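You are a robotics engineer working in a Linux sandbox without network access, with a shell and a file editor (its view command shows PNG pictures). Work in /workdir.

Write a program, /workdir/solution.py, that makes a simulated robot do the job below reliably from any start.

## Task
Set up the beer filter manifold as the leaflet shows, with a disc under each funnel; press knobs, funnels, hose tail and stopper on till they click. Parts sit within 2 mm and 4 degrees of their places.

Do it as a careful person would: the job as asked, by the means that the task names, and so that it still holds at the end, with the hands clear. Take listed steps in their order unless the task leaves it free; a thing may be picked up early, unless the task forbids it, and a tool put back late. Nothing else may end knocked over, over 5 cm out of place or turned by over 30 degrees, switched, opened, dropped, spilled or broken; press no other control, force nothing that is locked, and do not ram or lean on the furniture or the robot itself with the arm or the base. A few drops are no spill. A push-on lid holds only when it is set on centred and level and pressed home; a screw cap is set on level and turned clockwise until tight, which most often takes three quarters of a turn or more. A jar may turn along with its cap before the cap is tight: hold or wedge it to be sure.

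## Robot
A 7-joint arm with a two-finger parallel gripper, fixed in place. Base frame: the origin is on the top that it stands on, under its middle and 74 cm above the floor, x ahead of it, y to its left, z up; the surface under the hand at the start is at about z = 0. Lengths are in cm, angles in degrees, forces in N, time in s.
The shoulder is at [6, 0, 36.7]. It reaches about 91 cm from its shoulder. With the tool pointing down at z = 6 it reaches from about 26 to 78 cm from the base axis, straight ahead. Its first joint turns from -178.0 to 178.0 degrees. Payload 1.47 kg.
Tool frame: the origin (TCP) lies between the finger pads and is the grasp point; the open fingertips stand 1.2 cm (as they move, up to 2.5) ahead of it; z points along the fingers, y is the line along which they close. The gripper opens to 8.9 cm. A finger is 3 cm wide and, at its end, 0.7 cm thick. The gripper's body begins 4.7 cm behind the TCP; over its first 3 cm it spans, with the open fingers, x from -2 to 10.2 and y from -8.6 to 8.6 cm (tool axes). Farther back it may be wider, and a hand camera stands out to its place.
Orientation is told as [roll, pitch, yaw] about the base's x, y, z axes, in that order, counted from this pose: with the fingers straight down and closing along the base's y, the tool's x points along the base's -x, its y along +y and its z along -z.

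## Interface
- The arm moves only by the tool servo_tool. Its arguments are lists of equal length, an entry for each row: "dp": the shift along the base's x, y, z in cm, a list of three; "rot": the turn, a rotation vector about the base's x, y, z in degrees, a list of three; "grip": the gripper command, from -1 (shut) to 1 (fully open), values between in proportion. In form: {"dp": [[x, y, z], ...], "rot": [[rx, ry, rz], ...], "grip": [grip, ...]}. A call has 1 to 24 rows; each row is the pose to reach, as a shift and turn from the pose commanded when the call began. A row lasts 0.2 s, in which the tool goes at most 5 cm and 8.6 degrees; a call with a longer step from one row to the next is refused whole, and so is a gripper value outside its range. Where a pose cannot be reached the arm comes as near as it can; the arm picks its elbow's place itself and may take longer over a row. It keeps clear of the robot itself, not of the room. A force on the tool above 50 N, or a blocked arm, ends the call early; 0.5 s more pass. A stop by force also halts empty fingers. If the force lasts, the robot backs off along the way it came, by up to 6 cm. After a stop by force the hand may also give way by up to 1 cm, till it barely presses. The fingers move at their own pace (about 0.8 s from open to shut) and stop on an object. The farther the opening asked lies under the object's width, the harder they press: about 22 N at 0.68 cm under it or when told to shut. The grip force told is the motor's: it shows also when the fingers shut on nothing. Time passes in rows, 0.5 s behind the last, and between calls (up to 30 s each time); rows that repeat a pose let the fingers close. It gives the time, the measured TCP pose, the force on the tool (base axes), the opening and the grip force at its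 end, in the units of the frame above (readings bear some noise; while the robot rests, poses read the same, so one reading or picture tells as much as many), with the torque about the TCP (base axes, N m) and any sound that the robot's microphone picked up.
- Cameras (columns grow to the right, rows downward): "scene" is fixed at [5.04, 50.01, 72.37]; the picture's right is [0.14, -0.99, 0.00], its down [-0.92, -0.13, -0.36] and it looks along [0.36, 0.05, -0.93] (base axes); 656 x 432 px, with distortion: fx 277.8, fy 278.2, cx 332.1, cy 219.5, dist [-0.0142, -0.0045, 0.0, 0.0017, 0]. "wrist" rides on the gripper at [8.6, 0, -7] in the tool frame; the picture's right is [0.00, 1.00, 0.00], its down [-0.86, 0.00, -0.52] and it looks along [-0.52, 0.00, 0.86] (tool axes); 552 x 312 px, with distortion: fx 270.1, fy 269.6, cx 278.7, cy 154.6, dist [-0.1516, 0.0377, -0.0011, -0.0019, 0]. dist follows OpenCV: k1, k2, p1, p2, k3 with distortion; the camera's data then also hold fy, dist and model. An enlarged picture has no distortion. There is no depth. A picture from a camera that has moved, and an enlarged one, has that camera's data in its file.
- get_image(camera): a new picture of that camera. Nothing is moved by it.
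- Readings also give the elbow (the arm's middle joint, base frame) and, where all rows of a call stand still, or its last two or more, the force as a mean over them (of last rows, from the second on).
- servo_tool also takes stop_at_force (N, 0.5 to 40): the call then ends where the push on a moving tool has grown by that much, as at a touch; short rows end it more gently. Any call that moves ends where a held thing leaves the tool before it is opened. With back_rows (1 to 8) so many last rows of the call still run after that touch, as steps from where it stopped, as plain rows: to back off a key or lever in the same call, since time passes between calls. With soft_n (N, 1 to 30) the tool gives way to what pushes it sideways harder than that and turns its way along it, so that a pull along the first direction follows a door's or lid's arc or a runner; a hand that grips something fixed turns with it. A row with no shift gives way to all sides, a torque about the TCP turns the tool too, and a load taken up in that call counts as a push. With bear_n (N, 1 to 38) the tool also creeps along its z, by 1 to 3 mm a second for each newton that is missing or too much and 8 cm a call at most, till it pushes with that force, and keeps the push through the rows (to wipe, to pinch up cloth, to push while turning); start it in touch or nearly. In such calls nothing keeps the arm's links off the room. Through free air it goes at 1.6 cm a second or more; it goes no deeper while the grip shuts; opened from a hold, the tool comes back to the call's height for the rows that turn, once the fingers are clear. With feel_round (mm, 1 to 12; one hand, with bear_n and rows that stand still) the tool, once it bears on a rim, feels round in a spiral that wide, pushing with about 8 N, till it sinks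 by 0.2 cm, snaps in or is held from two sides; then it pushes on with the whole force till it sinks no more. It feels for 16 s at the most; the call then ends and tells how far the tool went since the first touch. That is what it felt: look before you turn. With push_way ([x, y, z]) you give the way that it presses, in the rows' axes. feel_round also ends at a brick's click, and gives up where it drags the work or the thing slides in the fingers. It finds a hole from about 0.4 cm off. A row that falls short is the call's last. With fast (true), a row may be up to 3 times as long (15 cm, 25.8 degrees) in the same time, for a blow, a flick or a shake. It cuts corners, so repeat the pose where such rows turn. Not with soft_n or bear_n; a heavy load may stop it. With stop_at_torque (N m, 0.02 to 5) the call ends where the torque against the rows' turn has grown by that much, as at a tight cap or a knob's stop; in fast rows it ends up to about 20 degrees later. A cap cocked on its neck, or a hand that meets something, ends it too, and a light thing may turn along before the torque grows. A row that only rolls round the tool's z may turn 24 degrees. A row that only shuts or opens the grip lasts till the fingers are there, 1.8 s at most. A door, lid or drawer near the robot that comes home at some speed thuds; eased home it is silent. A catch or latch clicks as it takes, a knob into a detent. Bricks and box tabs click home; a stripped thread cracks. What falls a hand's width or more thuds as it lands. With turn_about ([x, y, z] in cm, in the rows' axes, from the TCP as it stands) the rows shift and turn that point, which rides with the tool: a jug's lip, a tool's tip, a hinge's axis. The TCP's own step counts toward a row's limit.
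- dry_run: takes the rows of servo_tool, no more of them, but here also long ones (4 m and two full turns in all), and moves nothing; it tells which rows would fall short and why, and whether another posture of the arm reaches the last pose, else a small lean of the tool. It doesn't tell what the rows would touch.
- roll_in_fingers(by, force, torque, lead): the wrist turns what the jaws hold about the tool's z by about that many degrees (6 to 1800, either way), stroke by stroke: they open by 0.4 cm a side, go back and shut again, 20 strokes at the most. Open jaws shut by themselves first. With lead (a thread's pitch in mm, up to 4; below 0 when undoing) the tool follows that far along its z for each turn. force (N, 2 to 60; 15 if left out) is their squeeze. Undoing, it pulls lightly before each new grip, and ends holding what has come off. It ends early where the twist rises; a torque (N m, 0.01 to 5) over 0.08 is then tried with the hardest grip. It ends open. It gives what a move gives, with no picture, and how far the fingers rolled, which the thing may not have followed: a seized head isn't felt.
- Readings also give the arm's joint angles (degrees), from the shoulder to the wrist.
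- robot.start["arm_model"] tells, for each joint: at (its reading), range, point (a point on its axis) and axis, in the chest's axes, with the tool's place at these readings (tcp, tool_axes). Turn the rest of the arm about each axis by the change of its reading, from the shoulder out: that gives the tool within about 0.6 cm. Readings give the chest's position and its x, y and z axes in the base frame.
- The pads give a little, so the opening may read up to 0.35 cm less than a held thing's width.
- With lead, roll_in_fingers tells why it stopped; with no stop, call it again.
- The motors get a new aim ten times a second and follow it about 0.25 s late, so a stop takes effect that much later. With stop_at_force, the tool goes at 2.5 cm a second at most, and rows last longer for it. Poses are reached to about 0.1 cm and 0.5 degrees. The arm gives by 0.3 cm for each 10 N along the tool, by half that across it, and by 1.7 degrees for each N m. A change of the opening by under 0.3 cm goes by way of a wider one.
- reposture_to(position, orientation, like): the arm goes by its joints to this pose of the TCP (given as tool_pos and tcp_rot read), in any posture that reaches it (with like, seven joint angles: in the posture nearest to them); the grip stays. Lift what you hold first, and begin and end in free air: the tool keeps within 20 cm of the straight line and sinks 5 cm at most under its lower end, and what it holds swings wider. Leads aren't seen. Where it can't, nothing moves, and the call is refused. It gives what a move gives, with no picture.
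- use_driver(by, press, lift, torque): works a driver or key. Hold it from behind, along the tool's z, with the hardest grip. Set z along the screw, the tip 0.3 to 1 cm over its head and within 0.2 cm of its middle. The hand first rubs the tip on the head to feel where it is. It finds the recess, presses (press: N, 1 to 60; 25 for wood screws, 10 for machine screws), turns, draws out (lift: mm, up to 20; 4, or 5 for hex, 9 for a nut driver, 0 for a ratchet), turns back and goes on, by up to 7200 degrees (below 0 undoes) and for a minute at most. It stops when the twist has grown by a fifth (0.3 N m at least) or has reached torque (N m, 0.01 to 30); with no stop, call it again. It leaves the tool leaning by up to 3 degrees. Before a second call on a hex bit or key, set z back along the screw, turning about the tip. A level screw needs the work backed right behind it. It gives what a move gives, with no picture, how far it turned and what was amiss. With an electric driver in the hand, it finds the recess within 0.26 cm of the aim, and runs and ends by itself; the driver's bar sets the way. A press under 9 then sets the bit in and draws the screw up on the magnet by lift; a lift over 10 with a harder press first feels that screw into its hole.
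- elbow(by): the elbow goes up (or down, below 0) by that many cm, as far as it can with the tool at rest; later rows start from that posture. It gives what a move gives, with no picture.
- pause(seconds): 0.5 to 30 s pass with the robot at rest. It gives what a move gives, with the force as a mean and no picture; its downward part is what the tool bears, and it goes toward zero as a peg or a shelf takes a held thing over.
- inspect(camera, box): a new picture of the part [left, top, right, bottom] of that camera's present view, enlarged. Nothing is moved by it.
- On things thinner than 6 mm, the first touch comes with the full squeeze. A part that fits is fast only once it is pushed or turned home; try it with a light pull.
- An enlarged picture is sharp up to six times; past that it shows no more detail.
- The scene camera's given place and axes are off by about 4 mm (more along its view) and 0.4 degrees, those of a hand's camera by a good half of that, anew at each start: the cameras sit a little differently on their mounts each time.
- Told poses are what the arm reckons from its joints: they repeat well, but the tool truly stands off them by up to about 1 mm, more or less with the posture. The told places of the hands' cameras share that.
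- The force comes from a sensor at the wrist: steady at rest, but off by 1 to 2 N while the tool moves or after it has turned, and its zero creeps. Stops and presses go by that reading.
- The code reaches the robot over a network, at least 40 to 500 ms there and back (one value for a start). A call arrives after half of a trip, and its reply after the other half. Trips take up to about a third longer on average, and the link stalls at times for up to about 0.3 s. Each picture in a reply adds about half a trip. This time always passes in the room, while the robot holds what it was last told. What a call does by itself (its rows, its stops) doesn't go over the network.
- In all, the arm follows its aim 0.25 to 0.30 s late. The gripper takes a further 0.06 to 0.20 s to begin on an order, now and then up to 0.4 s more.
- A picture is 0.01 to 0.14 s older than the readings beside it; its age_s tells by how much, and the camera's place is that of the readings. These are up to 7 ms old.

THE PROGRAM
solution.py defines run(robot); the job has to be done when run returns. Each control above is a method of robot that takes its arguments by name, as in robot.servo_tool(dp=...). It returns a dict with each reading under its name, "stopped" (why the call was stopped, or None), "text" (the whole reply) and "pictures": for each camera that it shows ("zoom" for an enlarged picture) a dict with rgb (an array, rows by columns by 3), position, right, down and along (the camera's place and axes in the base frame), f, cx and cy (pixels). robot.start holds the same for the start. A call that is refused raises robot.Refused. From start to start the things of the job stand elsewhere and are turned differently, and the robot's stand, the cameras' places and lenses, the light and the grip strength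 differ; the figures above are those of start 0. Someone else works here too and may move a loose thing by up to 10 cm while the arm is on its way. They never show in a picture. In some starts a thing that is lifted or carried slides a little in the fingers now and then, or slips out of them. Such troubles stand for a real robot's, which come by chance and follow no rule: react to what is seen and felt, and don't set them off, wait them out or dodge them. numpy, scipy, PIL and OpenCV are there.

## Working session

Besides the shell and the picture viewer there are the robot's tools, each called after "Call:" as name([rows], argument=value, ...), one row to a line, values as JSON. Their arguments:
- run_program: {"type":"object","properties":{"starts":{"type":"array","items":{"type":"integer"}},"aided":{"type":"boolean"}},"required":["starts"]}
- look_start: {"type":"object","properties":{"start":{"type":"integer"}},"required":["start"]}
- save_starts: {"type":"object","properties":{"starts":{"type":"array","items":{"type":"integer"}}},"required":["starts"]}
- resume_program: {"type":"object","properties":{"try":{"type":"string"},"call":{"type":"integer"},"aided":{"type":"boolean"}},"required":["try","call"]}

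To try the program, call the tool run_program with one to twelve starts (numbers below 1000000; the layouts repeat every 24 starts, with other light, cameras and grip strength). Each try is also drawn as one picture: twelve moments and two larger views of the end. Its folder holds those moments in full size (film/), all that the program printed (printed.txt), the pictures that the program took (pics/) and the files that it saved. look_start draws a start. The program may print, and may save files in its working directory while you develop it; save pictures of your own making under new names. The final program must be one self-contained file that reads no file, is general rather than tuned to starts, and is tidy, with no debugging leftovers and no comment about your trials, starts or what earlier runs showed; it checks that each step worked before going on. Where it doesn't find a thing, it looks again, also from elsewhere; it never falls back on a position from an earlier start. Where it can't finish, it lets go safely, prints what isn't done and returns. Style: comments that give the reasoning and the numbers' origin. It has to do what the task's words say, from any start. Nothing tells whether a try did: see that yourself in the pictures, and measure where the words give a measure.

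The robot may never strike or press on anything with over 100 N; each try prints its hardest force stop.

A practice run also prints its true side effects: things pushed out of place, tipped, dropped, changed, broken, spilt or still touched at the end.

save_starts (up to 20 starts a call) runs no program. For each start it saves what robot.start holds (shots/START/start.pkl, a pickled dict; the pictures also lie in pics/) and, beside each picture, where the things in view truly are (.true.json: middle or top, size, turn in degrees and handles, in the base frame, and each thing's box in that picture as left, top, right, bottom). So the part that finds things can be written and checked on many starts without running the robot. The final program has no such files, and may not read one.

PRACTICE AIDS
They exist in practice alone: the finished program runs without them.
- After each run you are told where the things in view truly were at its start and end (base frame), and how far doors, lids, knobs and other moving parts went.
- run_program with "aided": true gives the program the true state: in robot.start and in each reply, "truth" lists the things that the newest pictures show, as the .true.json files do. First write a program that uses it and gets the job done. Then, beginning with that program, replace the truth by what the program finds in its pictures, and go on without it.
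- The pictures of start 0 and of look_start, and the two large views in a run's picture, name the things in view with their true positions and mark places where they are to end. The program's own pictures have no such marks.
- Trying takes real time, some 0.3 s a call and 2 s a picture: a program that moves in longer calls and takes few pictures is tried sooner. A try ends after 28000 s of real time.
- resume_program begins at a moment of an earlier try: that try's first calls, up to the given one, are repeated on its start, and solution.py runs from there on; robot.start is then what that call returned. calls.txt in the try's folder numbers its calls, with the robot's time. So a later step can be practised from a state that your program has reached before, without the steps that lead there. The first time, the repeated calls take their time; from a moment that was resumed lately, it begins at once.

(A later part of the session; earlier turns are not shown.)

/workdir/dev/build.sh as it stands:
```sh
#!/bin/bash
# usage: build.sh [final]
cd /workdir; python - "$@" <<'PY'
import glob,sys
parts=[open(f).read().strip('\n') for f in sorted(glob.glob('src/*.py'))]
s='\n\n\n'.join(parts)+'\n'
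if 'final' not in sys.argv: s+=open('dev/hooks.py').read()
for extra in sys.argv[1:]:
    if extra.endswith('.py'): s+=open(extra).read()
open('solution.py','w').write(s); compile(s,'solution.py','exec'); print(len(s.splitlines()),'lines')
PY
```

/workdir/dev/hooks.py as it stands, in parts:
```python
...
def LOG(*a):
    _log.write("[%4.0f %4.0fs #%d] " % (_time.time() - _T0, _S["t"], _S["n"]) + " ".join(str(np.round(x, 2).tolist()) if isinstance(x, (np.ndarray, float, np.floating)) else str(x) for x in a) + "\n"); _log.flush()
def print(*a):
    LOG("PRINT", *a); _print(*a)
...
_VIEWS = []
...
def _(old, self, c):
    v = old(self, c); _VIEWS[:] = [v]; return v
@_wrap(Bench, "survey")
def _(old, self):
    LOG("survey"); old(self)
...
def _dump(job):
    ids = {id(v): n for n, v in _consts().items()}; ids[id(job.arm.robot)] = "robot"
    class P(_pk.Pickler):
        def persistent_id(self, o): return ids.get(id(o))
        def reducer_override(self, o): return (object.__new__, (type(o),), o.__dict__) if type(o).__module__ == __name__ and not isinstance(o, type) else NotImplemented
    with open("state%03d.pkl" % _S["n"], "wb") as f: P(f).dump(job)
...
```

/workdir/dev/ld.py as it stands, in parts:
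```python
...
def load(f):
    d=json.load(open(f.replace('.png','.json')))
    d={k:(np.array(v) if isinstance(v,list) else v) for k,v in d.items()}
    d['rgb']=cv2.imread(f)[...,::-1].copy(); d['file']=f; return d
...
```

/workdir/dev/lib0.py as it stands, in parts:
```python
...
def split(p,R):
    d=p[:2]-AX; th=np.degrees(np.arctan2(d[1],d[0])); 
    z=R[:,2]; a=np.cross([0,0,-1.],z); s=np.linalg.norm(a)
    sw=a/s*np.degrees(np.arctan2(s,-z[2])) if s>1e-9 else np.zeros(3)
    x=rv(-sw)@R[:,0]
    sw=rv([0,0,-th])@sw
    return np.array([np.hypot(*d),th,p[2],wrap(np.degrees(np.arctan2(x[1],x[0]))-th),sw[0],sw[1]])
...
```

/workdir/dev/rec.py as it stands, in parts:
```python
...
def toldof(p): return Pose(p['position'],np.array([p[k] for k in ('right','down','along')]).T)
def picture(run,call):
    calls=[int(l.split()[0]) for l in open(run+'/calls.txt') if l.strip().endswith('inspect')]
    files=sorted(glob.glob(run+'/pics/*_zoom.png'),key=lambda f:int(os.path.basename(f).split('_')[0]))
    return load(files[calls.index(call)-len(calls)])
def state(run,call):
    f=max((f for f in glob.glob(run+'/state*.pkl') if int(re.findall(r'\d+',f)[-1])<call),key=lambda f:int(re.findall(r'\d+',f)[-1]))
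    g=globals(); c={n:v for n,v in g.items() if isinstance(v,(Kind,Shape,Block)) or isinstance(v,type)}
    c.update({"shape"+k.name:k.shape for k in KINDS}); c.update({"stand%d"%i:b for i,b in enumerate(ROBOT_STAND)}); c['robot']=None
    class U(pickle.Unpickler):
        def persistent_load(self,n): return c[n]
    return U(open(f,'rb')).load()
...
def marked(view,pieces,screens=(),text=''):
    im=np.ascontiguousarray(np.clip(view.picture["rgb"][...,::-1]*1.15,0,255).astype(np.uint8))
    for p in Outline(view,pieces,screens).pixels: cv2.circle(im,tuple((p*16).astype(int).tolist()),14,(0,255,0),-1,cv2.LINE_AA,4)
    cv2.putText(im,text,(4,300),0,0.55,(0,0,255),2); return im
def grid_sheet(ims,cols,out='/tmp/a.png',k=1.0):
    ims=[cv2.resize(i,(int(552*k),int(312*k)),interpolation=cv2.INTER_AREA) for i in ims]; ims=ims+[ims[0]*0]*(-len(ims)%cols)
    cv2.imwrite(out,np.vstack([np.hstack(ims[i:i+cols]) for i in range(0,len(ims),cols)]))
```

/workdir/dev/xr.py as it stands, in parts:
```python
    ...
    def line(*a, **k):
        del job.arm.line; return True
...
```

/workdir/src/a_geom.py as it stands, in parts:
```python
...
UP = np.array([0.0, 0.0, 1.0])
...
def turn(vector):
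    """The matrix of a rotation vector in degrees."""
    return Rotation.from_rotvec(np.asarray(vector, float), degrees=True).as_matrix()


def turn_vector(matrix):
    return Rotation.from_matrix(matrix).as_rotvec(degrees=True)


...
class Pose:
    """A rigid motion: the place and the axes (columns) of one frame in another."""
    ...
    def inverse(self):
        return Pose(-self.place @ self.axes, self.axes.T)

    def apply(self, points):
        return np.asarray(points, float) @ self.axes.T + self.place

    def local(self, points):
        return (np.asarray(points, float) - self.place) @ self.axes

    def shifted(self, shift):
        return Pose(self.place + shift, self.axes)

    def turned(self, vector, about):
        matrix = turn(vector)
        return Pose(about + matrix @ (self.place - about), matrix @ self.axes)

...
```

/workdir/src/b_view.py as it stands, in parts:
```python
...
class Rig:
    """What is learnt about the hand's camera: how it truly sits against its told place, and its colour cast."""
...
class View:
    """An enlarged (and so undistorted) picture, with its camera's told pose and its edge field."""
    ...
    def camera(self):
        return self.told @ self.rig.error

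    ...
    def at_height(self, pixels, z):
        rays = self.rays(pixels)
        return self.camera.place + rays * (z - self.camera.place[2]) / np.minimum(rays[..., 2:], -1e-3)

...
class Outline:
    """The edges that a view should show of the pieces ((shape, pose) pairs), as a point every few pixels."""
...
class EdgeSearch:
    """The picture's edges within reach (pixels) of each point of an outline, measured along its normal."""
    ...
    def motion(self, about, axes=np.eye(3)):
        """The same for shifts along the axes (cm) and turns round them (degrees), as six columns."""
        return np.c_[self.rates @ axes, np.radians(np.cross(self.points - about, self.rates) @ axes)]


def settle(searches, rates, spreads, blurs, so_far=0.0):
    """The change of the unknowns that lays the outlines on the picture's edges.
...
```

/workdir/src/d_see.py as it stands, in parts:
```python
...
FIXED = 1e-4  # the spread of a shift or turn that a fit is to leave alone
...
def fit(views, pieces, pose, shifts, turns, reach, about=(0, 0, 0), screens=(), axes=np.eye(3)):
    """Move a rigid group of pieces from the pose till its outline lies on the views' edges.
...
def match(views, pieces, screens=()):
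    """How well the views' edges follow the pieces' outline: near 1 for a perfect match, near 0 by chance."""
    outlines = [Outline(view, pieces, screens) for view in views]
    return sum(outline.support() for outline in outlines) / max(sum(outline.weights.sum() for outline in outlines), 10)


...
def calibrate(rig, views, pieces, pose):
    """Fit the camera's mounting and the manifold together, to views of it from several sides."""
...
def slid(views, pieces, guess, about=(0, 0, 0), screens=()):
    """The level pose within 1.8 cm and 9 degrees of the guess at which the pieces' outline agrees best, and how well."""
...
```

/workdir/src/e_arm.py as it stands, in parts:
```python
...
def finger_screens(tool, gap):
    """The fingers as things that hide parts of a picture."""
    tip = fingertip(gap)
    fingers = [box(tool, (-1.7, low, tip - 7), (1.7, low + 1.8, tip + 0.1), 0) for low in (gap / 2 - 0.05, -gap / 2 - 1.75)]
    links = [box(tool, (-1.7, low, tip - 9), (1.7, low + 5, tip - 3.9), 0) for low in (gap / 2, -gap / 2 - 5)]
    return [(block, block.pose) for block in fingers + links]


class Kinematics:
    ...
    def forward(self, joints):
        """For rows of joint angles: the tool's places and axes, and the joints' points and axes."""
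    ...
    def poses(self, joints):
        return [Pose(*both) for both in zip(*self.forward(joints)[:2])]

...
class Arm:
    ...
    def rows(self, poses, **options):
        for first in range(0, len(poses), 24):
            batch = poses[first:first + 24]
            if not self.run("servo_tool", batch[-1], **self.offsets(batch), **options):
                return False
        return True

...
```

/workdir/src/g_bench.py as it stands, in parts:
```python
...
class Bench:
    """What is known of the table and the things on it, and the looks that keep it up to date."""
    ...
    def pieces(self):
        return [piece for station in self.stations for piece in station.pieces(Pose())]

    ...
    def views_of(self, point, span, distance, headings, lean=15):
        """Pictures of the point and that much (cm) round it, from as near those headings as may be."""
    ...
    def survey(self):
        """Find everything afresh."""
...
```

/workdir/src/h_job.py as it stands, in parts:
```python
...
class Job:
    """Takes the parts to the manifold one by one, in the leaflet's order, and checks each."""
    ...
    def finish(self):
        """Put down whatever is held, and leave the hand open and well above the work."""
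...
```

View /tmp/a.png

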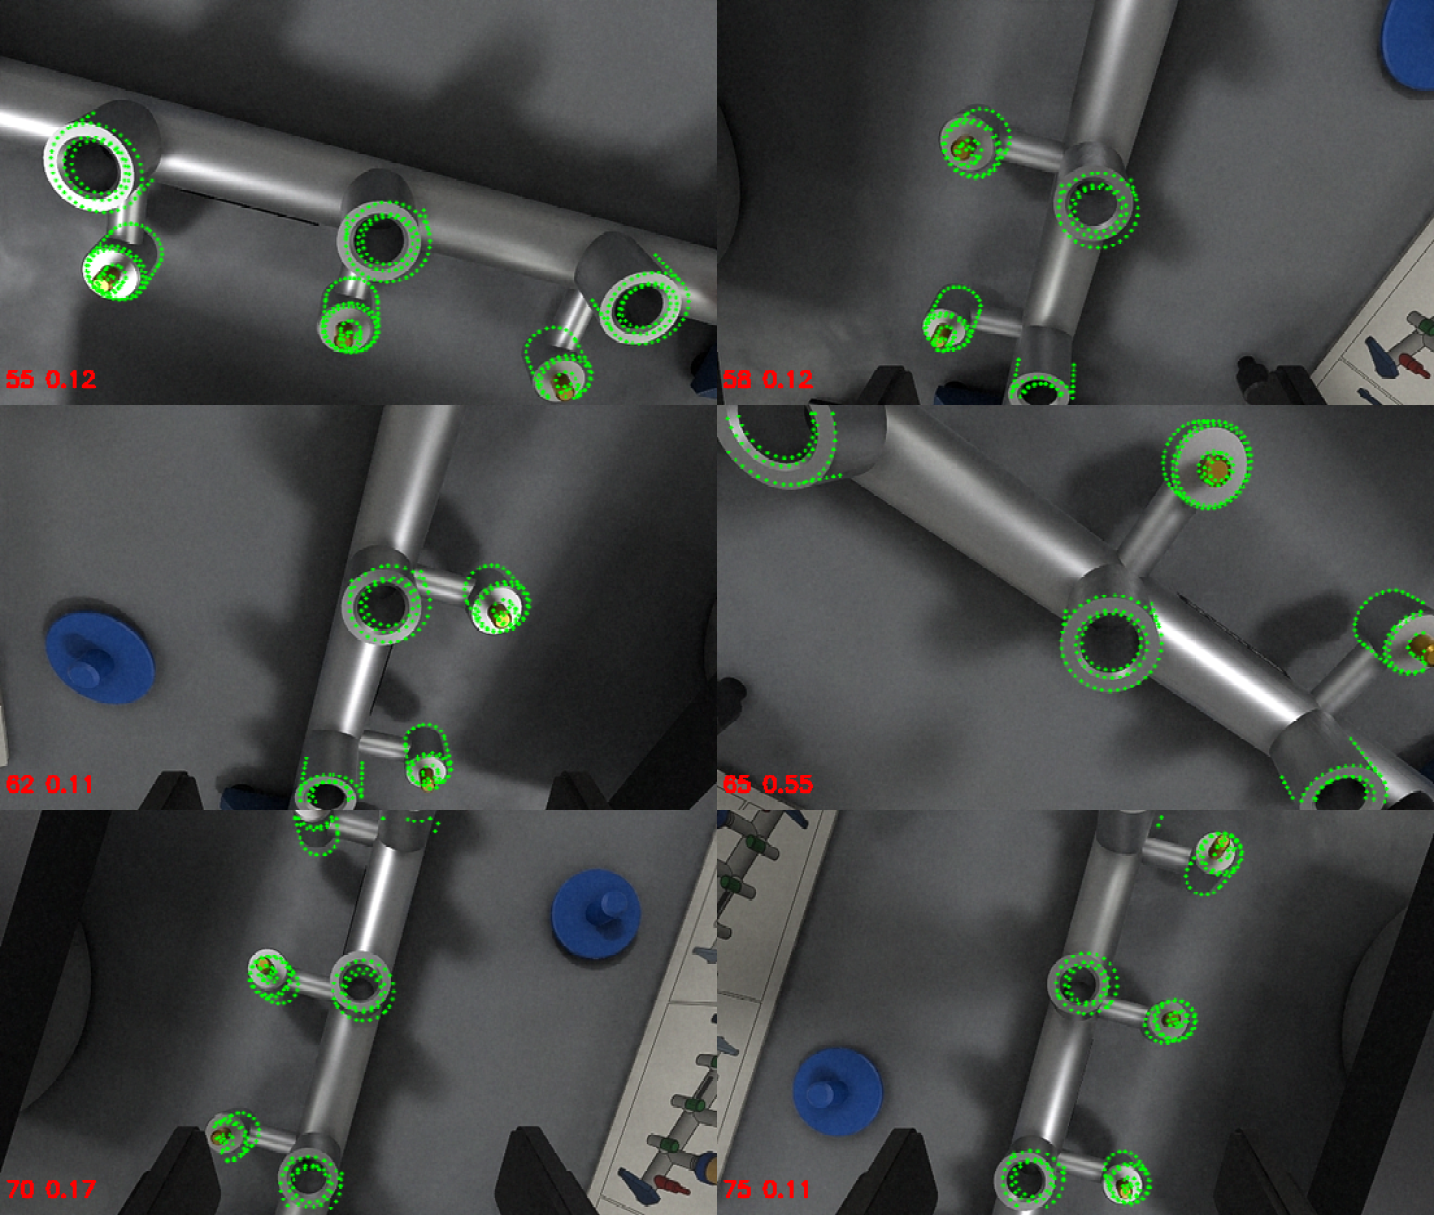

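```bash
cd /workdir && sed -n 90,175p src/b_view.py; sed -n 95,174p src/a_geom.py
```

```text
        if not hidden.all():
            hidden[~hidden] = shape.hides(pose.local(points[~hidden]), pose.local(eye))
    return hidden


def sample(image, pixels):
    """The image's values at fractional pixels; 0 outside it."""
    pixels = np.asarray(pixels, np.float32)
    if pixels.size == 0:
        return np.zeros(pixels.shape[:-1] + image.shape[2:], image.dtype)
    grid = pixels if pixels.ndim == 3 else pixels.reshape(-1, 1, 2)
    return cv2.remap(image, np.ascontiguousarray(grid), None, cv2.INTER_LINEAR).reshape(pixels.shape[:-1] + image.shape[2:])


def edge_field(dx, dy, grain):
    """Edge directions as doubled angles (so their sign drops out): length 1 for a sharp edge, 0 for grain and shading."""
    xx, yy, xy = (dx * dx).sum(2), (dy * dy).sum(2), (dx * dy).sum(2)
    # Shading keeps its slope when it is blurred; an edge loses most of it.
    kept = (dx * cv2.GaussianBlur(dx, (0, 0), 3.5) + dy * cv2.GaussianBlur(dy, (0, 0), 3.5)).sum(2) / (xx + yy + 1e-6)
    return np.dstack([xx - yy, 2 * xy]) * (np.clip(3.5 * (1 - kept), 0, 1) / (xx + yy + (3 * grain) ** 2))[..., None]


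class Outline:
    """The edges that a view should show of the pieces ((shape, pose) pairs), as a point every few pixels."""

    def __init__(self, view, pieces, screens=(), spacing=4.0):
        eye, found = view.camera.place, []
        for shape, pose in pieces:
            points, tangents, weights = np.zeros((0, 3)), np.zeros((0, 3)), np.zeros(0)
            if view.margin(pose.apply(shape.middle)) > -1.5 * shape.bound * view.scale(pose.place):
                points, tangents, weights = shape.edges(pose.local(eye), spacing / view.scale(pose.place))
            points, tangents = pose.apply(points), tangents @ pose.axes.T
            seen = view.sees(points, [other for other in [*pieces, *screens] if other[1] is not pose])
            found.append((points[seen], tangents[seen], weights[seen]))
        self.points, tangents, self.weights = (np.concatenate(column) for column in zip(*found))
        self.view, self.pixels = view, view.pixels(self.points)
        across_x, across_y = unit(view.pixels(self.points + 0.01 * tangents) - self.pixels).T[::-1] * [[-1], [1]]
        self.normals = np.c_[across_x, across_y]
        self.doubled = np.c_[across_x ** 2 - across_y ** 2, 2 * across_x * across_y]

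    def support(self):
        """The weighted sum of how well the picture's edges follow it: 1 a point if perfectly, 0 by chance."""
        return float((sample(self.view.field, self.pixels) * self.doubled).sum(1) @ self.weights)


class EdgeSearch:
    """The picture's edges within reach (pixels) of each point of an outline, measured along its normal."""

    def __init__(self, outline, reach):
        view, normals, seen = outline.view, outline.normals, outline.view.camera.local(outline.points)
        steps = np.arange(-reach, reach + 0.1, 0.5)
        grid = outline.pixels[:, None] + steps[:, None] * normals[:, None]
        dx, dy = (sample(slope, grid) for slope in view.slopes)
        slope = np.linalg.norm(dx * normals[:, None, :1] + dy * normals[:, None, 1:], axis=2)
        before, here, after = slope[:, :-2], slope[:, 1:-1], slope[:, 2:]
        self.offsets = steps[1:-1] + 0.25 * np.clip((after - before) / np.maximum(2 * here - before - after, 1e-6), -2, 2)
        strength = np.maximum((sample(view.field, grid[:, 1:-1]) * outline.doubled[:, None]).sum(2), 0)
        self.strength = strength ** 2 * ((here > before) & (here >= after))
        # How many pixels each point moves along its normal for a shift of 1 cm in the room.
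        rates = np.c_[normals, -(normals * seen[:, :2]).sum(1) / seen[:, 2]] * view.f / seen[:, 2:]
        self.rates, self.points, self.weights = rates @ view.camera.axes.T, outline.points, outline.weights

    def motion(self, about, axes=np.eye(3)):
        """The same for shifts along the axes (cm) and turns round them (degrees), as six columns."""
        return np.c_[self.rates @ axes, np.radians(np.cross(self.points - about, self.rates) @ axes)]


def settle(searches, rates, spreads, blurs, so_far=0.0):
    """The change of the unknowns that lays the outlines on the picture's edges.

    Each point is drawn to the edges near it, with a range (blurs, pixels) that shrinks step by step,
    so that it ends on one edge or lets go. Spreads are the unknowns' expected sizes.
    """
    offsets, strength, trust = (np.concatenate([getattr(s, name) for s in searches]) for name in ("offsets", "strength", "weights"))
    change, stiffness = np.zeros(rates.shape[1]), 4 / np.asarray(spreads, float) ** 2
    for blur in np.repeat(blurs, 3):
        pull = strength * np.exp(-0.5 * ((offsets - (rates @ change)[:, None]) / blur) ** 2)
        total = pull.sum(1)
        aims, weights = (pull * offsets).sum(1) / (total + 1e-9), np.sqrt(trust) * total / (total + 0.2) / blur ** 2
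        change = np.linalg.solve((rates.T * weights) @ rates + np.diag(stiffness),
                                 rates.T @ (weights * aims) - stiffness * so_far)
    return change


    """A solid of revolution, given by its half section: (radius, height) corners, counterclockwise.

    Unseen are the corners that make no edge in a picture. Inner is the weight of an edge with the solid on
    both of its sides, which may not show at all.
    """

    CELL = 0.02

    def __init__(self, section, unseen=(), inner=0.25):
        self.section, self.inner = np.array(section, float), inner
        self.radius, self.height = self.section.max(0)
        self.bottom = self.section[:, 1].min()
        self.middle = np.array([0.0, 0.0, (self.bottom + self.height) / 2])
        self.bound = np.hypot(self.radius, (self.height - self.bottom) / 2)
        self.rims = [i for i, (r, _) in enumerate(self.section) if r > 0 and i not in unseen]
        cells = (self.section - [0, self.bottom]) / self.CELL + [0, 1]
        size = np.ceil(cells.max(0)).astype(int) + 3
        solid = np.zeros(size[::-1], np.uint8)
        cv2.fillPoly(solid, [np.round(cells * 16).astype(np.int32)], 1, shift=4)
        # Worn down by two cells, so that a point on the surface does not hide itself.
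        self.solid = cv2.erode(solid, np.ones((5, 5), np.uint8)).astype(bool)
        self.known = {}

    def hides(self, points, eye):
        """Which of the points (own frame) does the solid hide from the eye?"""
        ways = unit(eye - points)
        nearest = np.einsum("ij,ij->i", self.middle - points, ways)
        close = np.linalg.norm(points + nearest[:, None] * ways - self.middle, axis=1) < self.bound
        steps = np.maximum(nearest[close, None] + np.arange(-self.bound, self.bound, 0.06), 0)
        samples = points[close, None] + steps[..., None] * ways[close, None]
        rows = np.clip((samples[..., 2] - self.bottom) / self.CELL + 1.5, 0, len(self.solid) - 1)
        columns = np.minimum(np.hypot(samples[..., 0], samples[..., 1]) / self.CELL + 0.5, self.solid.shape[1] - 1)
        hidden = np.zeros(len(points), bool)
        hidden[close] = self.solid[rows.astype(int), columns.astype(int)].any(1)
        return hidden

    def edges(self, eye, spacing):
        """Points, tangents and weights (own frame) of the rims and side outlines that show from the eye."""
        sight = eye - self.middle
        # As the solid is round, eyes at about the same slant and distance share one result, turned about the axis.
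        key = round(angle(sight, UP) / 1.5), round(10 * np.log(np.linalg.norm(sight))), round(4 * np.log(spacing))
            slant = np.radians(1.5 * key[0])
            self.known[key] = self.trace(self.middle + np.exp(key[1] / 10) * np.array([np.sin(slant), 0, np.cos(slant)]), np.exp(key[2] / 4))
        points, tangents, weights = self.known[key]
        axes = turn(UP * bearing(sight))
        return points @ axes.T, tangents @ axes.T, weights

    def trace(self, eye, spacing):
        points, tangents = [], []
        for r, z in self.section[self.rims]:
            # Spread evenly as the eye sees the rim, not as it is.
            phi = np.linspace(0, 2 * np.pi, 361)
            ring, along = np.c_[r * np.cos(phi), r * np.sin(phi), z + 0 * phi], np.c_[-np.sin(phi), np.cos(phi), 0 * phi]
            length = np.cumsum(np.linalg.norm(np.cross(along, unit(eye - ring)), axis=1)) * r * phi[1]
            chosen = np.searchsorted(length, np.arange(spacing / 2, length[-1], spacing))
            points.append(ring[chosen])
            tangents.append(along[chosen])
        for (r0, z0), (r1, z1) in zip(self.section, self.section[1:]):
            if z1 - z0 < 0.2 or r0 == 0:
                continue
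            # A cone's outline lies where its normal is at right angles to the line of sight.
            cosine = (r0 + (r1 - r0) / (z1 - z0) * (eye[2] - z0)) / max(eye[0], 1e-6)
            if abs(cosine) < 1:
                for phi in np.arccos(cosine) * np.array([-1, 1]):
                    ends = np.array([[r * np.cos(phi), r * np.sin(phi), z] for r, z in ((r0, z0), (r1, z1))])
                    count = int(np.linalg.norm(np.cross(ends[1] - ends[0], unit(eye - ends[0]))) / spacing) + 1
                    points.append(ends[0] + np.outer((np.arange(count) + 0.5) / count, ends[1] - ends[0]))
                    tangents.append(np.tile(unit(ends[1] - ends[0]), (count, 1)))
        points, tangents = np.vstack(points), np.vstack(tangents)
        seen = ~self.hides(points, eye)
        points, tangents = points[seen], tangents[seen]
        ways = unit(points - eye)
        aside = 0.15 * unit(np.cross(tangents, ways))
        behind = points + 2 * self.bound * ways
        inner = self.hides(behind + aside, eye) & self.hides(behind - aside, eye)
        # Rims that fall on one line share its weight, or any straight edge would pass for all of them.
        gaps = cdist(ways, ways) * np.linalg.norm(eye - self.middle) / spacing
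        crowd = np.exp(-0.5 * (gaps / 0.6) ** 2).sum(1) / 1.5  # 1 for a point of a lone line
        return points, tangents, np.where(inner, self.inner, 1.0) / np.maximum(crowd, 1)
```

```bash
cd /workdir && cat > dev/t81.py <<'EOF'
"""calibration from random starting errors, on recorded views"""
exec(open('/workdir/dev/rec.py').read())
import time,warnings; warnings.simplefilter('ignore')
def recorded(run):
    job=state(run,100); calls=[int(l.split()[0]) for l in open(run+'/calls.txt') if l.strip().endswith('inspect')][:26]; rig=Rig(); rig.cast=job.arm.rig.cast; V=[]
    for c in calls:
        p=picture(run,c); told=toldof(p); V.append(View(p,told,rig,finger_screens(told@job.arm.mount.inverse(),8.88)))
    return job,rig,V
def trial(run,cal,n=6,seed=0):
    job,rig,V=recorded(run); pieces=Bench(None,None).pieces(); rng=np.random.default_rng(seed); out=[]; t0=time.time()
    for i in range(n):
        rig.error=job.arm.rig.error@Pose(rng.normal(0,0.3,3)*(i>0),turn(rng.normal(0,0.4,3)*(i>0))); m=job.bench.home; m=m.turned(UP*rng.normal(0,0.4)*(i>0),m.place).shifted(np.r_[rng.normal(0,0.25,2),0]*(i>0))
        m=cal(rig,V[20:]+V[:20],pieces,m); out.append((round(match(V[20:],[(s,m@o) for s,o in pieces]),2),np.r_[rig.error.place,turn_vector(rig.error.axes)].round(2).tolist()))
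    print(run[-12:],'%.1fs'%((time.time()-t0)/n),[float(o[0]) for o in out],max(out)[1],flush=True)
if __name__=='__main__':
    for run in sorted(glob.glob('runs/05[45]_start*'))[int(sys.argv[1])::2]: trial(run,calibrate)
EOF
export OMP_NUM_THREADS=1; (python dev/t81.py 0 > /tmp/s0.txt 2>&1 &); python dev/t81.py 1; sleep 8; cat /tmp/s0.txt
```

```text
054_start101 0.6s [0.77, 0.77, 0.77, 0.77, 0.77, 0.77] [-0.22, -0.08, 0.5, -0.24, -0.38, -0.08]
/054_start97 0.5s [0.71, 0.71, 0.71, 0.71, 0.71, 0.71] [-0.2, 0.19, 0.21, 0.13, 0.06, 0.07]
/054_start99 0.4s [0.64, 0.64, 0.64, 0.64, 0.65, 0.64] [-0.05, 0.31, -0.06, 0.03, 0.21, 0.07]
055_start103 0.6s [0.7, 0.7, 0.7, 0.7, 0.7, 0.7] [0.1, 0.22, 0.15, 0.17, -0.11, -0.07]
055_start105 0.5s [0.72, 0.72, 0.72, 0.72, 0.72, 0.72] [-0.07, -0.12, 0.38, -0.03, -0.01, 0.15]
055_start107 0.4s [0.73, 0.74, 0.73, 0.74, 0.73, 0.73] [0.16, -0.16, 0.44, -0.1, -0.01, -0.08]
054_start100 0.5s [0.75, 0.75, 0.75, 0.75, 0.75, 0.75] [-0.07, -0.15, 0.28, 0.08, -0.07, -0.03]
/054_start96 0.5s [0.68, 0.68, 0.68, 0.68, 0.68, 0.68] [0.04, -0.15, 0.04, 0.17, 0.17, -0.12]
/054_start98 0.5s [0.72, 0.72, 0.72, 0.72, 0.72, 0.72] [0.07, 0.17, -0.23, -0.08, -0.1, 0.17]
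055_start102 0.6s [0.49, 0.49, 0.57, 0.49, 0.49, 0.49] [-0.18, -0.03, -0.27, 0.03, 0.38, -0.12]
055_start104 0.6s [0.71, 0.71, 0.71, 0.71, 0.71, 0.71] [-0.06, -0.08, 0.46, 0.27, 0.16, -0.14]
055_start106 0.5s [0.76, 0.76, 0.76, 0.76, 0.76, 0.76] [-0.1, -0.09, 0.1, 0.1, 0.11, -0.21]
```

```bash
cd /workdir && cat > /tmp/v.py <<'EOF'
exec(open('/workdir/dev/t81.py').read().split("if __name__")[0])
for run in ['runs/055_start102','runs/055_start107','runs/054_start98']:
    calls=[int(l.split()[0]) for l in open(run+'/calls.txt') if l.strip().endswith('inspect')]
    print(run)
    for f in sorted(glob.glob(run+'/state*.pkl'))[:9]:
        n=int(f[-7:-4])
        if n in calls:
            job=state(run,n+1); d=(job.arm.tool@job.arm.mount).inverse()@toldof(picture(run,n)); print('  ',n,d.place.round(3),turn_vector(d.axes).round(3))
    print('   mount',job.arm.mount.place.round(3),turn_vector(job.arm.mount.axes).round(2))
job,rig,V=recorded('runs/055_start102'); pieces=Bench(None,None).pieces(); rig.error=job.arm.rig.error
m=calibrate(rig,V[20:]+V[:20],pieces,job.bench.home); print(rig.error.place.round(2),turn_vector(rig.error.axes).round(2))
ims=[]
for v in V[20:]:
    pcs=[(s,m@o) for s,o in pieces]; p,s=fit([v],pieces,m,(0.5,0.5,0.5),(FIXED,FIXED,1),0.4,(0,0,7))
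    print(round(match([v],pcs),2),round(s,2),((p.place-m.place)@v.camera.axes).round(2),(p.place-m.place).round(2),v.camera.place.round(1),v.picture.get('age_s'))
    ims.append(marked(v,pcs))
grid_sheet(ims,2,k=1.3)
EOF
python /tmp/v.py; sed -n 48,76p runs/055_start102/calls.txt | tr '\n' ';'
```

```text
runs/055_start102
   75 [-0.108  0.09   0.02 ] [-0.104 -0.187 -0.079]
   113 [-0.204 -0.033  0.005] [-0.081 -0.209 -0.102]
   120 [-0.105 -0.064 -0.07 ] [ 0.064 -0.035 -0.055]
   155 [-0.184 -0.028  0.073] [-0.078 -0.173 -0.159]
   198 [-0.181 -0.013  0.049] [-0.136 -0.185 -0.12 ]
   271 [-0.128 -0.026 -0.022] [-0.022 -0.201 -0.081]
   301 [-0.059 -0.08  -0.049] [ 0.049 -0.101 -0.003]
   mount [ 8.575  0.093 -7.111] [-24.49 -24.27  87.56]
runs/055_start107
   74 [ 0.193  0.06  -0.01 ] [ 0.129 -0.05  -0.078]
   108 [0.189 0.12  0.026] [ 0.058  0.019 -0.097]
   144 [0.156 0.128 0.072] [ 0.03   0.058 -0.036]
   203 [0.141 0.09  0.067] [-0.017  0.059 -0.066]
   229 [0.105 0.142 0.094] [ 0.009  0.015 -0.064]
   280 [ 0.026 -0.015  0.024] [ 0.05  -0.104 -0.108]
   mount [ 8.63 -0.09 -7.06] [-24.46 -24.43  87.62]
runs/054_start98
   72 [-0.049 -0.128 -0.078] [0.101 0.066 0.032]
   102 [ 0.049 -0.093 -0.103] [ 0.021 -0.011  0.058]
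   133 [ 0.036 -0.129 -0.113] [0.008 0.074 0.055]
   190 [ 0.08  -0.088 -0.09 ] [0.048 0.051 0.081]
   220 [-0.075 -0.062 -0.05 ] [0.006 0.03  0.071]
   232 [ 0.055 -0.135 -0.105] [0.067 0.02  0.009]
   268 [ 0.06  -0.007 -0.028] [-0.014  0.067 -0.027]
   mount [ 8.5   0.   -7.06] [-24.4  -24.46  87.58]
[-0.28 -0.17 -0.27] [-0.33  0.53  0.31]
0.57 0.69 [0.05 0.03 0.03] [-0.02 -0.06 -0.01] [35.7 10.3 30.7] 0.025
0.55 0.74 [-0.05 -0.1   0.01] [-0.07  0.07 -0.06] [25.8 12.4 23.1] 0.021
0.51 0.7 [-0.11  0.   -0.05] [0.11 0.01 0.04] [30.1  2.1 23.1] 0.024
0.7 0.74 [0.01 0.   0.01] [ 0.    0.01 -0.01] [23.8  3.4 23.1] 0.04
0.18 0.7 [-0.   -0.27 -0.02] [-0.08  0.26  0.01] [28.5  4.2 25.8] 0.044
0.18 0.72 [-0.23 -0.1  -0.08] [ 0.26 -0.02  0.08] [27.5 10.4 25.9] 0.039
48 52.1 s inspect;49 52.5 s inspect;50 71.6 s reposture_to;51 73.2 s reposture_to;52 74.8 s reposture_to;53 77.2 s reposture_to;54 78.5 s pause;55 78.8 s inspect;56 81.9 s reposture_to;57 83.2 s pause;58 83.4 s inspect;59 86.6 s reposture_to;60 89.5 s reposture_to;61 90.8 s pause;62 91.0 s inspect;63 93.5 s reposture_to;64 94.8 s pause;65 95.0 s inspect;66 98.3 s reposture_to;67 101.3 s reposture_to;68 104.3 s reposture_to;69 105.5 s pause;70 105.8 s inspect;71 109.0 s reposture_to;72 111.9 s reposture_to;73 114.9 s reposture_to;74 116.1 s pause;75 116.4 s inspect;76 120.3 s reposture_to;
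```

```bash
cd /workdir && python - <<'EOF'
s=open('dev/hooks.py').read()
s=s.replace('''    v = old(self, c); _VIEWS[:] = [v]; return v''','''    v = old(self, c); _VIEWS[:] = [v]
    with open("poses.pkl", "ab") as f: _pk.dump((_S["n"], self.tool.place, self.tool.axes, self.joints, self.gap, {k: x for k, x in v.picture.items() if k != "rgb"}), f)
    return v''')
open('dev/hooks.py','w').write(s)
EOF
cat > /tmp/x.py <<'EOF'

def experiment(robot):
    job = Job(robot); arm, bench = job.arm, job.bench
    arm.line(Pose([*arm.tool.place[:2], 42], arm.tool.axes), 4)
    bench.survey(); _dump(job)
    for x in (-9.5, 9.5):
        for lean in (-10, 15):
            point = bench.manifold.apply([x, -2.6, 7]); LOG("views", x, lean)
            bench.views_of(point, 6, 19, np.arange(0, 360, 60), lean)
    job.finish()
EOF
dev/build.sh /tmp/x.py
```

```text
2139 lines
```

Call:
run_program(starts=[102,107], aided=true)

```text
start 102: the program ran to its end; ended at 258 s after 162 calls; force stops 0; side effects: none; picture: runs/059_start102/film.png
truly, at the start (base frame, cm): filter manifold middle [27.8, 7.2, 4.1], turned -87.0 degrees; filter head middle [26.0, -44.8, 2.7], turned -9.0 degrees; sintered disc middle [28.7, -18.0, 2.1], turned -90.0 degrees; funnel lid middle [40.9, 17.5, 1.4], turned 123.0 degrees; filter head middle [7.2, -28.0, 2.7], turned -114.0 degrees; sintered disc middle [28.7, -26.0, 2.1], turned -90.0 degrees; funnel lid middle [56.7, 47.3, 1.4], turned 142.0 degrees; filter head middle [50.2, -31.7, 2.7], turned -90.0 degrees; sintered disc middle [28.7, -34.0, 2.1], turned -90.0 degrees; funnel lid middle [19.6, 45.3, 1.4], turned -120.0 degrees; filter funnel middle [26.0, 33.3, 3.4], turned 0.0 degrees; valve knob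 middle [14.8, 26.5, 1.0], turned -36.0 degrees; filter funnel middle [5.3, 36.8, 3.4], turned -21.0 degrees; valve knob middle [45.4, 45.5, 1.0], turned -15.0 degrees; filter funnel middle [22.5, 56.8, 3.4], turned 65.0 degrees; valve knob middle [44.6, 37.4, 1.0], turned -152.0 degrees
truly, at the end (base frame, cm): filter manifold middle [27.8, 7.2, 4.1], turned -87.0 degrees; filter head middle [26.0, -44.8, 2.7], turned -9.0 degrees; sintered disc middle [28.7, -18.0, 2.1], turned -90.0 degrees; funnel lid middle [40.9, 17.5, 1.4], turned 123.0 degrees; filter head middle [7.2, -28.0, 2.7], turned -114.0 degrees; sintered disc middle [28.7, -26.0, 2.1], turned -90.0 degrees; funnel lid middle [56.7, 47.3, 1.4], turned 142.0 degrees; filter head middle [50.2, -31.7, 2.7], turned -90.0 degrees; sintered disc middle [28.7, -34.0, 2.1], turned -90.0 degrees; funnel lid middle [19.6, 45.3, 1.4], turned -120.0 degrees; filter funnel middle [26.0, 33.3, 3.4], turned 0.0 degrees; valve knob middle [14.8, 26.5, 1.0], turned -36.0 degrees; filter funnel middle [5.3, 36.8, 3.4], turned -21.0 degrees; valve knob middle [45.4, 45.5, 1.0], turned -15.0 degrees; filter funnel middle [22.5, 56.8, 3.4], turned 65.0 degrees; valve knob middle [44.6, 37.4, 1.0], turned -152.0 degrees

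start 107: the program ran to its end; ended at 230 s after 155 calls; force stops 0; side effects: none; picture: runs/059_start107/film.png
truly, at the start (base frame, cm): filter manifold middle [28.1, 16.4, 4.1], turned -95.0 degrees; filter head middle [43.4, -36.5, 2.7], turned -1.0 degrees; sintered disc middle [30.8, -13.4, 2.1], turned -84.0 degrees; funnel lid middle [23.5, 50.2, 1.4], turned 5.0 degrees; filter head middle [27.7, -41.6, 2.7], turned -141.0 degrees; sintered disc middle [31.6, -21.4, 2.1], turned -84.0 degrees; funnel lid middle [2.0, 24.4, 1.4], turned 130.0 degrees; filter head middle [14.3, -33.9, 2.7], turned 14.0 degrees; sintered disc middle [32.4, -29.3, 2.1], turned -84.0 degrees; funnel lid middle [14.7, 43.2, 1.4], turned 129.0 degrees; filter funnel middle [33.2, 48.7, 3.4], turned -33.0 degrees; valve knob middle [45.8, 53.6, 1.0], turned -128.0 degrees; filter funnel middle [4.3, 55.7, 3.4], turned -110.0 degrees; valve knob middle [44.7, 34.9, 1.0], turned 156.0 degrees; filter funnel middle [23.9, 60.4, 3.4], turned 66.0 degrees; valve knob middle [0.3, 43.5, 1.0], turned -107.0 degrees
truly, at the end (base frame, cm): filter manifold middle [28.1, 16.4, 4.1], turned -95.0 degrees; sintered disc middle [30.8, -13.4, 2.1], turned -84.0 degrees; funnel lid middle [23.5, 50.2, 1.4], turned 5.0 degrees; sintered disc middle [31.6, -21.4, 2.1], turned -84.0 degrees; funnel lid middle [2.0, 24.4, 1.4], turned 130.0 degrees; filter head middle [14.3, -33.9, 2.7], turned 14.0 degrees; sintered disc middle [32.4, -29.3, 2.1], turned -84.0 degrees; funnel lid middle [14.7, 43.2, 1.4], turned 129.0 degrees; filter funnel middle [33.2, 48.7, 3.4], turned -33.0 degrees; valve knob middle [45.8, 53.6, 1.0], turned -128.0 degrees; filter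 funnel middle [4.3, 55.7, 3.4], turned -110.0 degrees; valve knob middle [44.7, 34.9, 1.0], turned 156.0 degrees; filter funnel middle [23.9, 60.4, 3.4], turned 66.0 degrees; valve knob middle [0.3, 43.5, 1.0], turned -107.0 degrees; hose tail middle [40.6, -28.6, 2.5], turned 59.0 degrees; end stopper middle [42.1, 6.1, 1.6], turned -103.0 degrees
```

```bash
cd /workdir && cat >> dev/rec.py <<'EOF'
def poses_of(run):
    out={}
    with open(run+'/poses.pkl','rb') as f:
        while True:
            try: n,place,axes,joints,gap,pic=pickle.load(f)
            except EOFError: return out
            out[n]=(Pose(place,axes),joints,gap,pic)
EOF
cat > dev/t82.py <<'EOF'
"""which camera pose fits the pictures better: tool@mount (a), or the picture's own (b)"""
exec(open('/workdir/dev/rec.py').read())
import warnings; warnings.simplefilter('ignore')
for run in sys.argv[1:]:
    job=state(run,999); P=poses_of(run); pieces=Bench(None,None).pieces(); calls=sorted(P); print(run,len(calls))
    n=calls[25]; print(' json vs live picture pose',(toldof(picture(run,n)).place-toldof(P[n][3]).place).round(3))
    D=np.array([np.r_[d.place,turn_vector(d.axes)] for d in [(P[n][0]@job.arm.mount).inverse()@toldof(P[n][3]) for n in calls]]); print(' a->b mean',D.mean(0).round(2),'sd',D.std(0).round(2))
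    for name,f in (('a',lambda n:P[n][0]@job.arm.mount),('b',lambda n:toldof(P[n][3]))):
        rig=Rig(); rig.error=job.arm.rig.error if name=='a' else Pose()
        V=[View(picture(run,n),f(n),rig,finger_screens(P[n][0],P[n][2])) for n in calls]
        m=calibrate(rig,V,pieces,job.bench.home); m=calibrate(rig,V,pieces,m); print(' ',name,'rig',rig.error.place.round(2),turn_vector(rig.error.axes).round(2),'manifold',m.place.round(2))
        R=[]
        for n,v in list(zip(calls,V))[20:]:
            g=slid([v],pieces,m,(0,0,7))[0]; p,s=fit([v],pieces,g,(0.5,0.5,FIXED),(FIXED,FIXED,1),0.3,(0,0,7)); c=v.at_height(np.array([276,156.]),7); R.append((p.apply(m.local(c))-c)[:2])
            if name=='a' and '-v' in os.environ.get('V',''): print('     ',n,R[-1].round(2),round(s,2),P[n][1].round(0))
        R=np.array(R); print('    residual rms',np.sqrt((R**2).sum(1).mean()).round(3),'max',np.linalg.norm(R,axis=1).max().round(2),np.linalg.norm(R,axis=1).round(2))
EOF
OMP_NUM_THREADS=1 python dev/t82.py runs/059_start102 runs/059_start107
```

```text
runs/059_start102 50
 json vs live picture pose [0. 0. 0.]
 a->b mean [-0.09 -0.03  0.02 -0.02 -0.13 -0.06] sd [0.07 0.07 0.03 0.07 0.07 0.04]
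  a rig [-0.11  0.   -0.25] [ 0.15 -0.23  0.18] manifold [27.89  7.07 -0.  ]
    residual rms 0.11 max 0.24 [0.02 0.05 0.03 0.05 0.24 0.23 0.01 0.05 0.07 0.08 0.06 0.02 0.2  0.02
 0.15 0.08 0.09 0.15 0.03 0.   0.1  0.08 0.01 0.09 0.05 0.2  0.19 0.04
 0.09 0.12]
  b rig [-0.04 -0.01 -0.29] [ 0.14 -0.06  0.24] manifold [27.88  7.19 -0.  ]
    residual rms 0.12 max 0.26 [0.03 0.07 0.03 0.05 0.26 0.24 0.01 0.07 0.07 0.05 0.04 0.04 0.23 0.06
 0.16 0.07 0.11 0.16 0.04 0.02 0.14 0.1  0.01 0.1  0.04 0.25 0.19 0.04
 0.07 0.12]
runs/059_start107 50
 json vs live picture pose [0. 0. 0.]
 a->b mean [ 0.08  0.08  0.01  0.05  0.   -0.07] sd [0.07 0.06 0.03 0.02 0.03 0.03]
  a rig [ 0.24 -0.12  0.45] [-0.05 -0.01 -0.16] manifold [28.38 16.37  0.  ]
    residual rms 0.025 max 0.05 [0.01 0.02 0.02 0.02 0.02 0.04 0.02 0.03 0.01 0.02 0.01 0.03 0.05 0.04
 0.03 0.02 0.02 0.03 0.02 0.03 0.02 0.04 0.03 0.01 0.02 0.02 0.02 0.02
 0.02 0.02]
  b rig [ 0.16 -0.19  0.44] [-0.13 -0.01 -0.09] manifold [28.32 16.28  0.  ]
    residual rms 0.026 max 0.05 [0.01 0.02 0.01 0.03 0.03 0.02 0.02 0.01 0.02 0.04 0.04 0.05 0.05 0.01
 0.04 0.   0.02 0.02 0.03 0.01 0.02 0.01 0.03 0.01 0.01 0.02 0.01 0.03
 0.03 0.02]
```

```bash
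cd /workdir && V=-v OMP_NUM_THREADS=1 python dev/t82.py runs/059_start102 | head -36 | cut -c1-150
```

```text
runs/059_start102 50
 json vs live picture pose [0. 0. 0.]
 a->b mean [-0.09 -0.03  0.02 -0.02 -0.13 -0.06] sd [0.07 0.07 0.03 0.07 0.07 0.04]
  a rig [-0.11  0.   -0.25] [ 0.15 -0.23  0.18] manifold [27.89  7.07 -0.  ]
      55 [ 0.   -0.02] 0.76 [ 18. -47.   1. 171.   0.  57.   0.]
      58 [0.01 0.05] 0.73 [ 11. -29.  -1. 176.  -2.  34. -97.]
      62 [ 0.03 -0.01] 0.71 [ 26. -28.   0. 175.  -0.  33.  98.]
      65 [-0.    0.05] 0.74 [ 18. -21.   3. 170.   2.  31. 161.]
      70 [-0.05  0.23] 0.67 [ -14.   -9.   -4.  161.   31.   51. -150.]
      75 [ 0.22 -0.05] 0.7 [ 51.  -8.   2. 160. -32.  51. 150.]
      78 [-0.01 -0.  ] 0.81 [ 37. -23.   0. 166.   9.  46.  31.]
      81 [ 0.05 -0.01] 0.75 [ 42. -22.   1. 164.  -4.  47. -14.]
      84 [ 0.06 -0.04] 0.77 [ 46. -26.   0. 169. -14.  41. -63.]
      87 [ 0.03 -0.08] 0.75 [  45.  -34.   -2.  177.  -16.   31. -124.]
      91 [-0.06  0.01] 0.78 [ 38. -35.   1. 177.  15.  31. 126.]
      94 [-0.02 -0.  ] 0.78 [ 36. -30.   0. 172.  16.  38.  83.]
      97 [ 0.18 -0.09] 0.72 [ 62. -34.  -2. 178. -27.  37. 103.]
      100 [-0.01 -0.02] 0.77 [ 38. -51.   0. 170.   2.  56. -22.]
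      103 [-0.1   0.11] 0.75 [  20.  -25.    0.  171.   24.   39. -119.]
      106 [-0.08 -0.  ] 0.75 [  30.   -7.    0.  153.   10.   47. -158.]
      111 [ 0.06 -0.06] 0.7 [ 49.  -7.   3. 153.  -9.  47. 158.]
      114 [ 0.14 -0.04] 0.71 [ 59. -17.   1. 164. -19.  42. 135.]
      118 [0.   0.03] 0.81 [ -7. -34.  -0. 173.  -2.  52.  -5.]
      121 [-0.  0.] 0.82 [ -0. -40.  -1. 177. -13.  49. -52.]
      124 [-0.02  0.1 ] 0.75 [ -15.  -33.   -2.  174.    3.   43. -139.]
      128 [-0.04  0.06] 0.68 [  -6.  -28.   -5.  171.   -2.   42. -168.]
      134 [-0.01 -0.01] 0.71 [  3. -37.   0. 176.  -6.  43. 128.]
      137 [-0.03  0.09] 0.76 [-14. -38.   0. 175.   9.  50.  40.]
      140 [-0.05 -0.  ] 0.76 [ -9. -71.  -0. 177.   0.  68.  -9.]
      146 [0.02 0.2 ] 0.79 [ -35.  -34.    2.  176.   21.   46. -129.]
      149 [-0.01  0.19] 0.7 [ -25.  -20.    2.  165.   13.   47. -154.]
      154 [ 0.02 -0.03] 0.76 [  6. -18.   2. 164. -10.  48. 155.]
      157 [ 0.08 -0.05] 0.76 [ 13. -24.   0. 168. -15.  47. 145.]
      160 [ 0.08 -0.1 ] 0.75 [ 17. -32.   0. 174. -18.  46. 131.]
    residual rms 0.11 max 0.24 [0.02 0.05 0.03 0.05 0.24 0.23 0.01 0.05 0.07 0.08 0.06 0.02 0.2  0.02
 0.15 0.08 0.09 0.15 0.03 0.   0.1  0.08 0.01 0.09 0.05 0.2  0.19 0.04
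```

```bash
cd /workdir && cat > dev/t83.py <<'EOF'
"""do joint-zero offsets explain the posture-dependent error?"""
exec(open('/workdir/dev/rec.py').read())
import warnings; warnings.simplefilter('ignore')
def run_one(run,use,train):
    job=state(run,999); P=poses_of(run); pieces=Bench(None,None).pieces(); calls=sorted(P); K=job.arm.kinematics
    rig=Rig(); rig.error=job.arm.rig.error; m=job.bench.home; delta=np.zeros(7)
    V=[View(picture(run,n),P[n][0]@job.arm.mount,rig,finger_screens(P[n][0],P[n][2])) for n in calls]
    base=[v.told for v in V]; J=np.array([P[n][1] for n in calls])
    so=np.zeros(16)
    for reach in (16,12,8,5,4,4):
        _,_,pts,ways=K.forward(J); S=[];rows=[]
        for i in train:
            o=Outline(V[i],[(s,m@q) for s,q in pieces])
            if len(o.points):
                s=EdgeSearch(o,reach); c=V[i].camera; S.append(s)
                jr=np.array([-s.motion(pts[i,j])[:,3:]@ways[i,j] for j in range(7)]).T
                rows.append(np.c_[-s.motion(c.place,c.axes),s.motion(m.place)[:,[0,1,5]],jr])
        ch=settle(S,np.vstack(rows),[0.3]*6+[1,1,2]+[FIXED]+[use]*5+[FIXED],np.geomspace(reach/2,1,4),so); so+=ch
        rig.error=rig.error@Pose(ch[:3],turn(ch[3:6])); m=m.turned(UP*ch[8],m.place).shifted([*ch[6:8],0]); delta+=ch[9:]
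        for v,b,a,c in zip(V,base,K.poses(J),K.poses(J+delta)): v.told=c@a.inverse()@b
    R=[]
    for v in V[20:]:
        g=slid([v],pieces,m,(0,0,7))[0]; p,s=fit([v],pieces,g,(0.5,0.5,FIXED),(FIXED,FIXED,1),0.3,(0,0,7)); c=v.at_height(np.array([276,156.]),7); R.append((p.apply(m.local(c))-c)[:2])
    R=np.linalg.norm(R,axis=1); print(run[-8:],use,len(train),'rig',rig.error.place.round(2),turn_vector(rig.error.axes).round(2),'m',m.place.round(2),'joints',delta.round(2),'rms %.3f max %.2f'%(np.sqrt((R**2).mean()),R.max()),'match %.2f'%match(V[20:],[(s,m@q) for s,q in pieces]),flush=True)
for run in sys.argv[1:]:
    for use,train in ((FIXED,range(26)),(0.15,range(26)),(0.15,range(50)),(1,range(50))): run_one(run,use,train)
EOF
OMP_NUM_THREADS=1 python dev/t83.py runs/059_start102 > /tmp/s0.txt & cd /workdir; OMP_NUM_THREADS=1 python dev/t83.py runs/059_start107; wait; cat /tmp/s0.txt
```

```text
start107 0.0001 26 rig [ 0.24 -0.11  0.45] [-0.07  0.   -0.11] m [28.38 16.37  0.  ] joints [-0.  0.  0.  0.  0.  0. -0.] rms 0.027 max 0.04 match 0.76
start107 0.15 26 rig [ 0.23 -0.13  0.42] [-0.18  0.02 -0.17] m [28.32 16.37  0.  ] joints [-0.    0.03  0.06  0.04  0.07 -0.02 -0.  ] rms 0.022 max 0.04 match 0.76
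start107 0.15 50 rig [ 0.23 -0.12  0.41] [-0.13  0.02 -0.19] m [28.32 16.36  0.  ] joints [-0.    0.02  0.05  0.06  0.06 -0.03 -0.  ] rms 0.017 max 0.04 match 0.77
start107 1 50 rig [ 0.23 -0.12  0.41] [-0.13  0.02 -0.19] m [28.32 16.36  0.  ] joints [-0.    0.02  0.05  0.07  0.06 -0.04 -0.  ] rms 0.017 max 0.04 match 0.77
start102 0.0001 26 rig [-0.4  -0.16 -0.26] [-0.25  0.48  0.22] m [27.9   7.04 -0.  ] joints [ 0. -0. -0. -0.  0. -0. -0.] rms 0.143 max 0.28 match 0.44
start102 0.15 26 rig [-0.21 -0.05 -0.28] [-0.09  0.11 -0.13] m [28.    7.18 -0.  ] joints [-0.   -0.05 -0.07  0.13  0.21 -0.38 -0.  ] rms 0.019 max 0.04 match 0.75
start102 0.15 50 rig [-0.2  -0.06 -0.28] [-0.12  0.08 -0.1 ] m [28.    7.18 -0.  ] joints [-0.   -0.13 -0.08  0.17  0.2  -0.39  0.  ] rms 0.016 max 0.04 match 0.76
start102 1 50 rig [-0.2  -0.06 -0.28] [-0.13  0.08 -0.1 ] m [28.    7.18 -0.  ] joints [-0.   -0.15 -0.08  0.18  0.2  -0.39  0.  ] rms 0.016 max 0.03 match 0.76
```

```bash
cd /workdir && cp -r src dev/src_v3 && sed -n 1,94p src/a_geom.py
```

```text
import contextlib
import itertools
import re

import cv2
import numpy as np
from scipy.sparse.csgraph import dijkstra
from scipy.spatial.distance import cdist
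from scipy.spatial.transform import Rotation

UP = np.array([0.0, 0.0, 1.0])
SHOULDER = np.array([6.0, 0.0, 0.0])  # the foot of the first joint's axis


def unit(v):
    v = np.asarray(v, float)
    return v / np.maximum(np.linalg.norm(v, axis=-1, keepdims=True), 1e-12)


def turn(vector):
    """The matrix of a rotation vector in degrees."""
    return Rotation.from_rotvec(np.asarray(vector, float), degrees=True).as_matrix()


def turn_vector(matrix):
    return Rotation.from_matrix(matrix).as_rotvec(degrees=True)


def swing(a, b):
    """The rotation vector of the shortest turn from direction a to direction b."""
    normal = np.cross(a, b)
    if np.linalg.norm(normal) < 1e-9:
        normal = across(a)
    return unit(normal) * angle(a, b)


def angle(a, b):
    return np.degrees(np.arctan2(np.linalg.norm(np.cross(a, b)), np.dot(a, b)))


def across(axis):
    """Some unit vector at right angles to the axis."""
    return unit(np.cross(axis, np.eye(3)[np.argmin(np.abs(axis))]))


def wrap(degrees):
    return (degrees + 180.0) % 360.0 - 180.0


def bearing(v):
    return np.degrees(np.arctan2(v[1], v[0]))


def level(degrees):
    """The level unit vector with that bearing."""
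    return np.array([np.cos(np.radians(degrees)), np.sin(np.radians(degrees)), 0.0])


def apart(a, b):
    """The distance between two points as seen from above."""
    return np.hypot(a[0] - b[0], a[1] - b[1])


class Pose:
    """A rigid motion: the place and the axes (columns) of one frame in another."""

    def __init__(self, place=(0.0, 0.0, 0.0), axes=np.eye(3)):
        self.place, self.axes = np.array(place, float), np.array(axes, float)

    def __matmul__(self, other):
        return Pose(self.apply(other.place), self.axes @ other.axes)

    def inverse(self):
        return Pose(-self.place @ self.axes, self.axes.T)

    def apply(self, points):
        return np.asarray(points, float) @ self.axes.T + self.place

    def local(self, points):
        return (np.asarray(points, float) - self.place) @ self.axes

    def shifted(self, shift):
        return Pose(self.place + shift, self.axes)

    def turned(self, vector, about):
        matrix = turn(vector)
        return Pose(about + matrix @ (self.place - about), matrix @ self.axes)

    @property
    def axis(self):
        return self.axes[:, 2]


class Shape:
```

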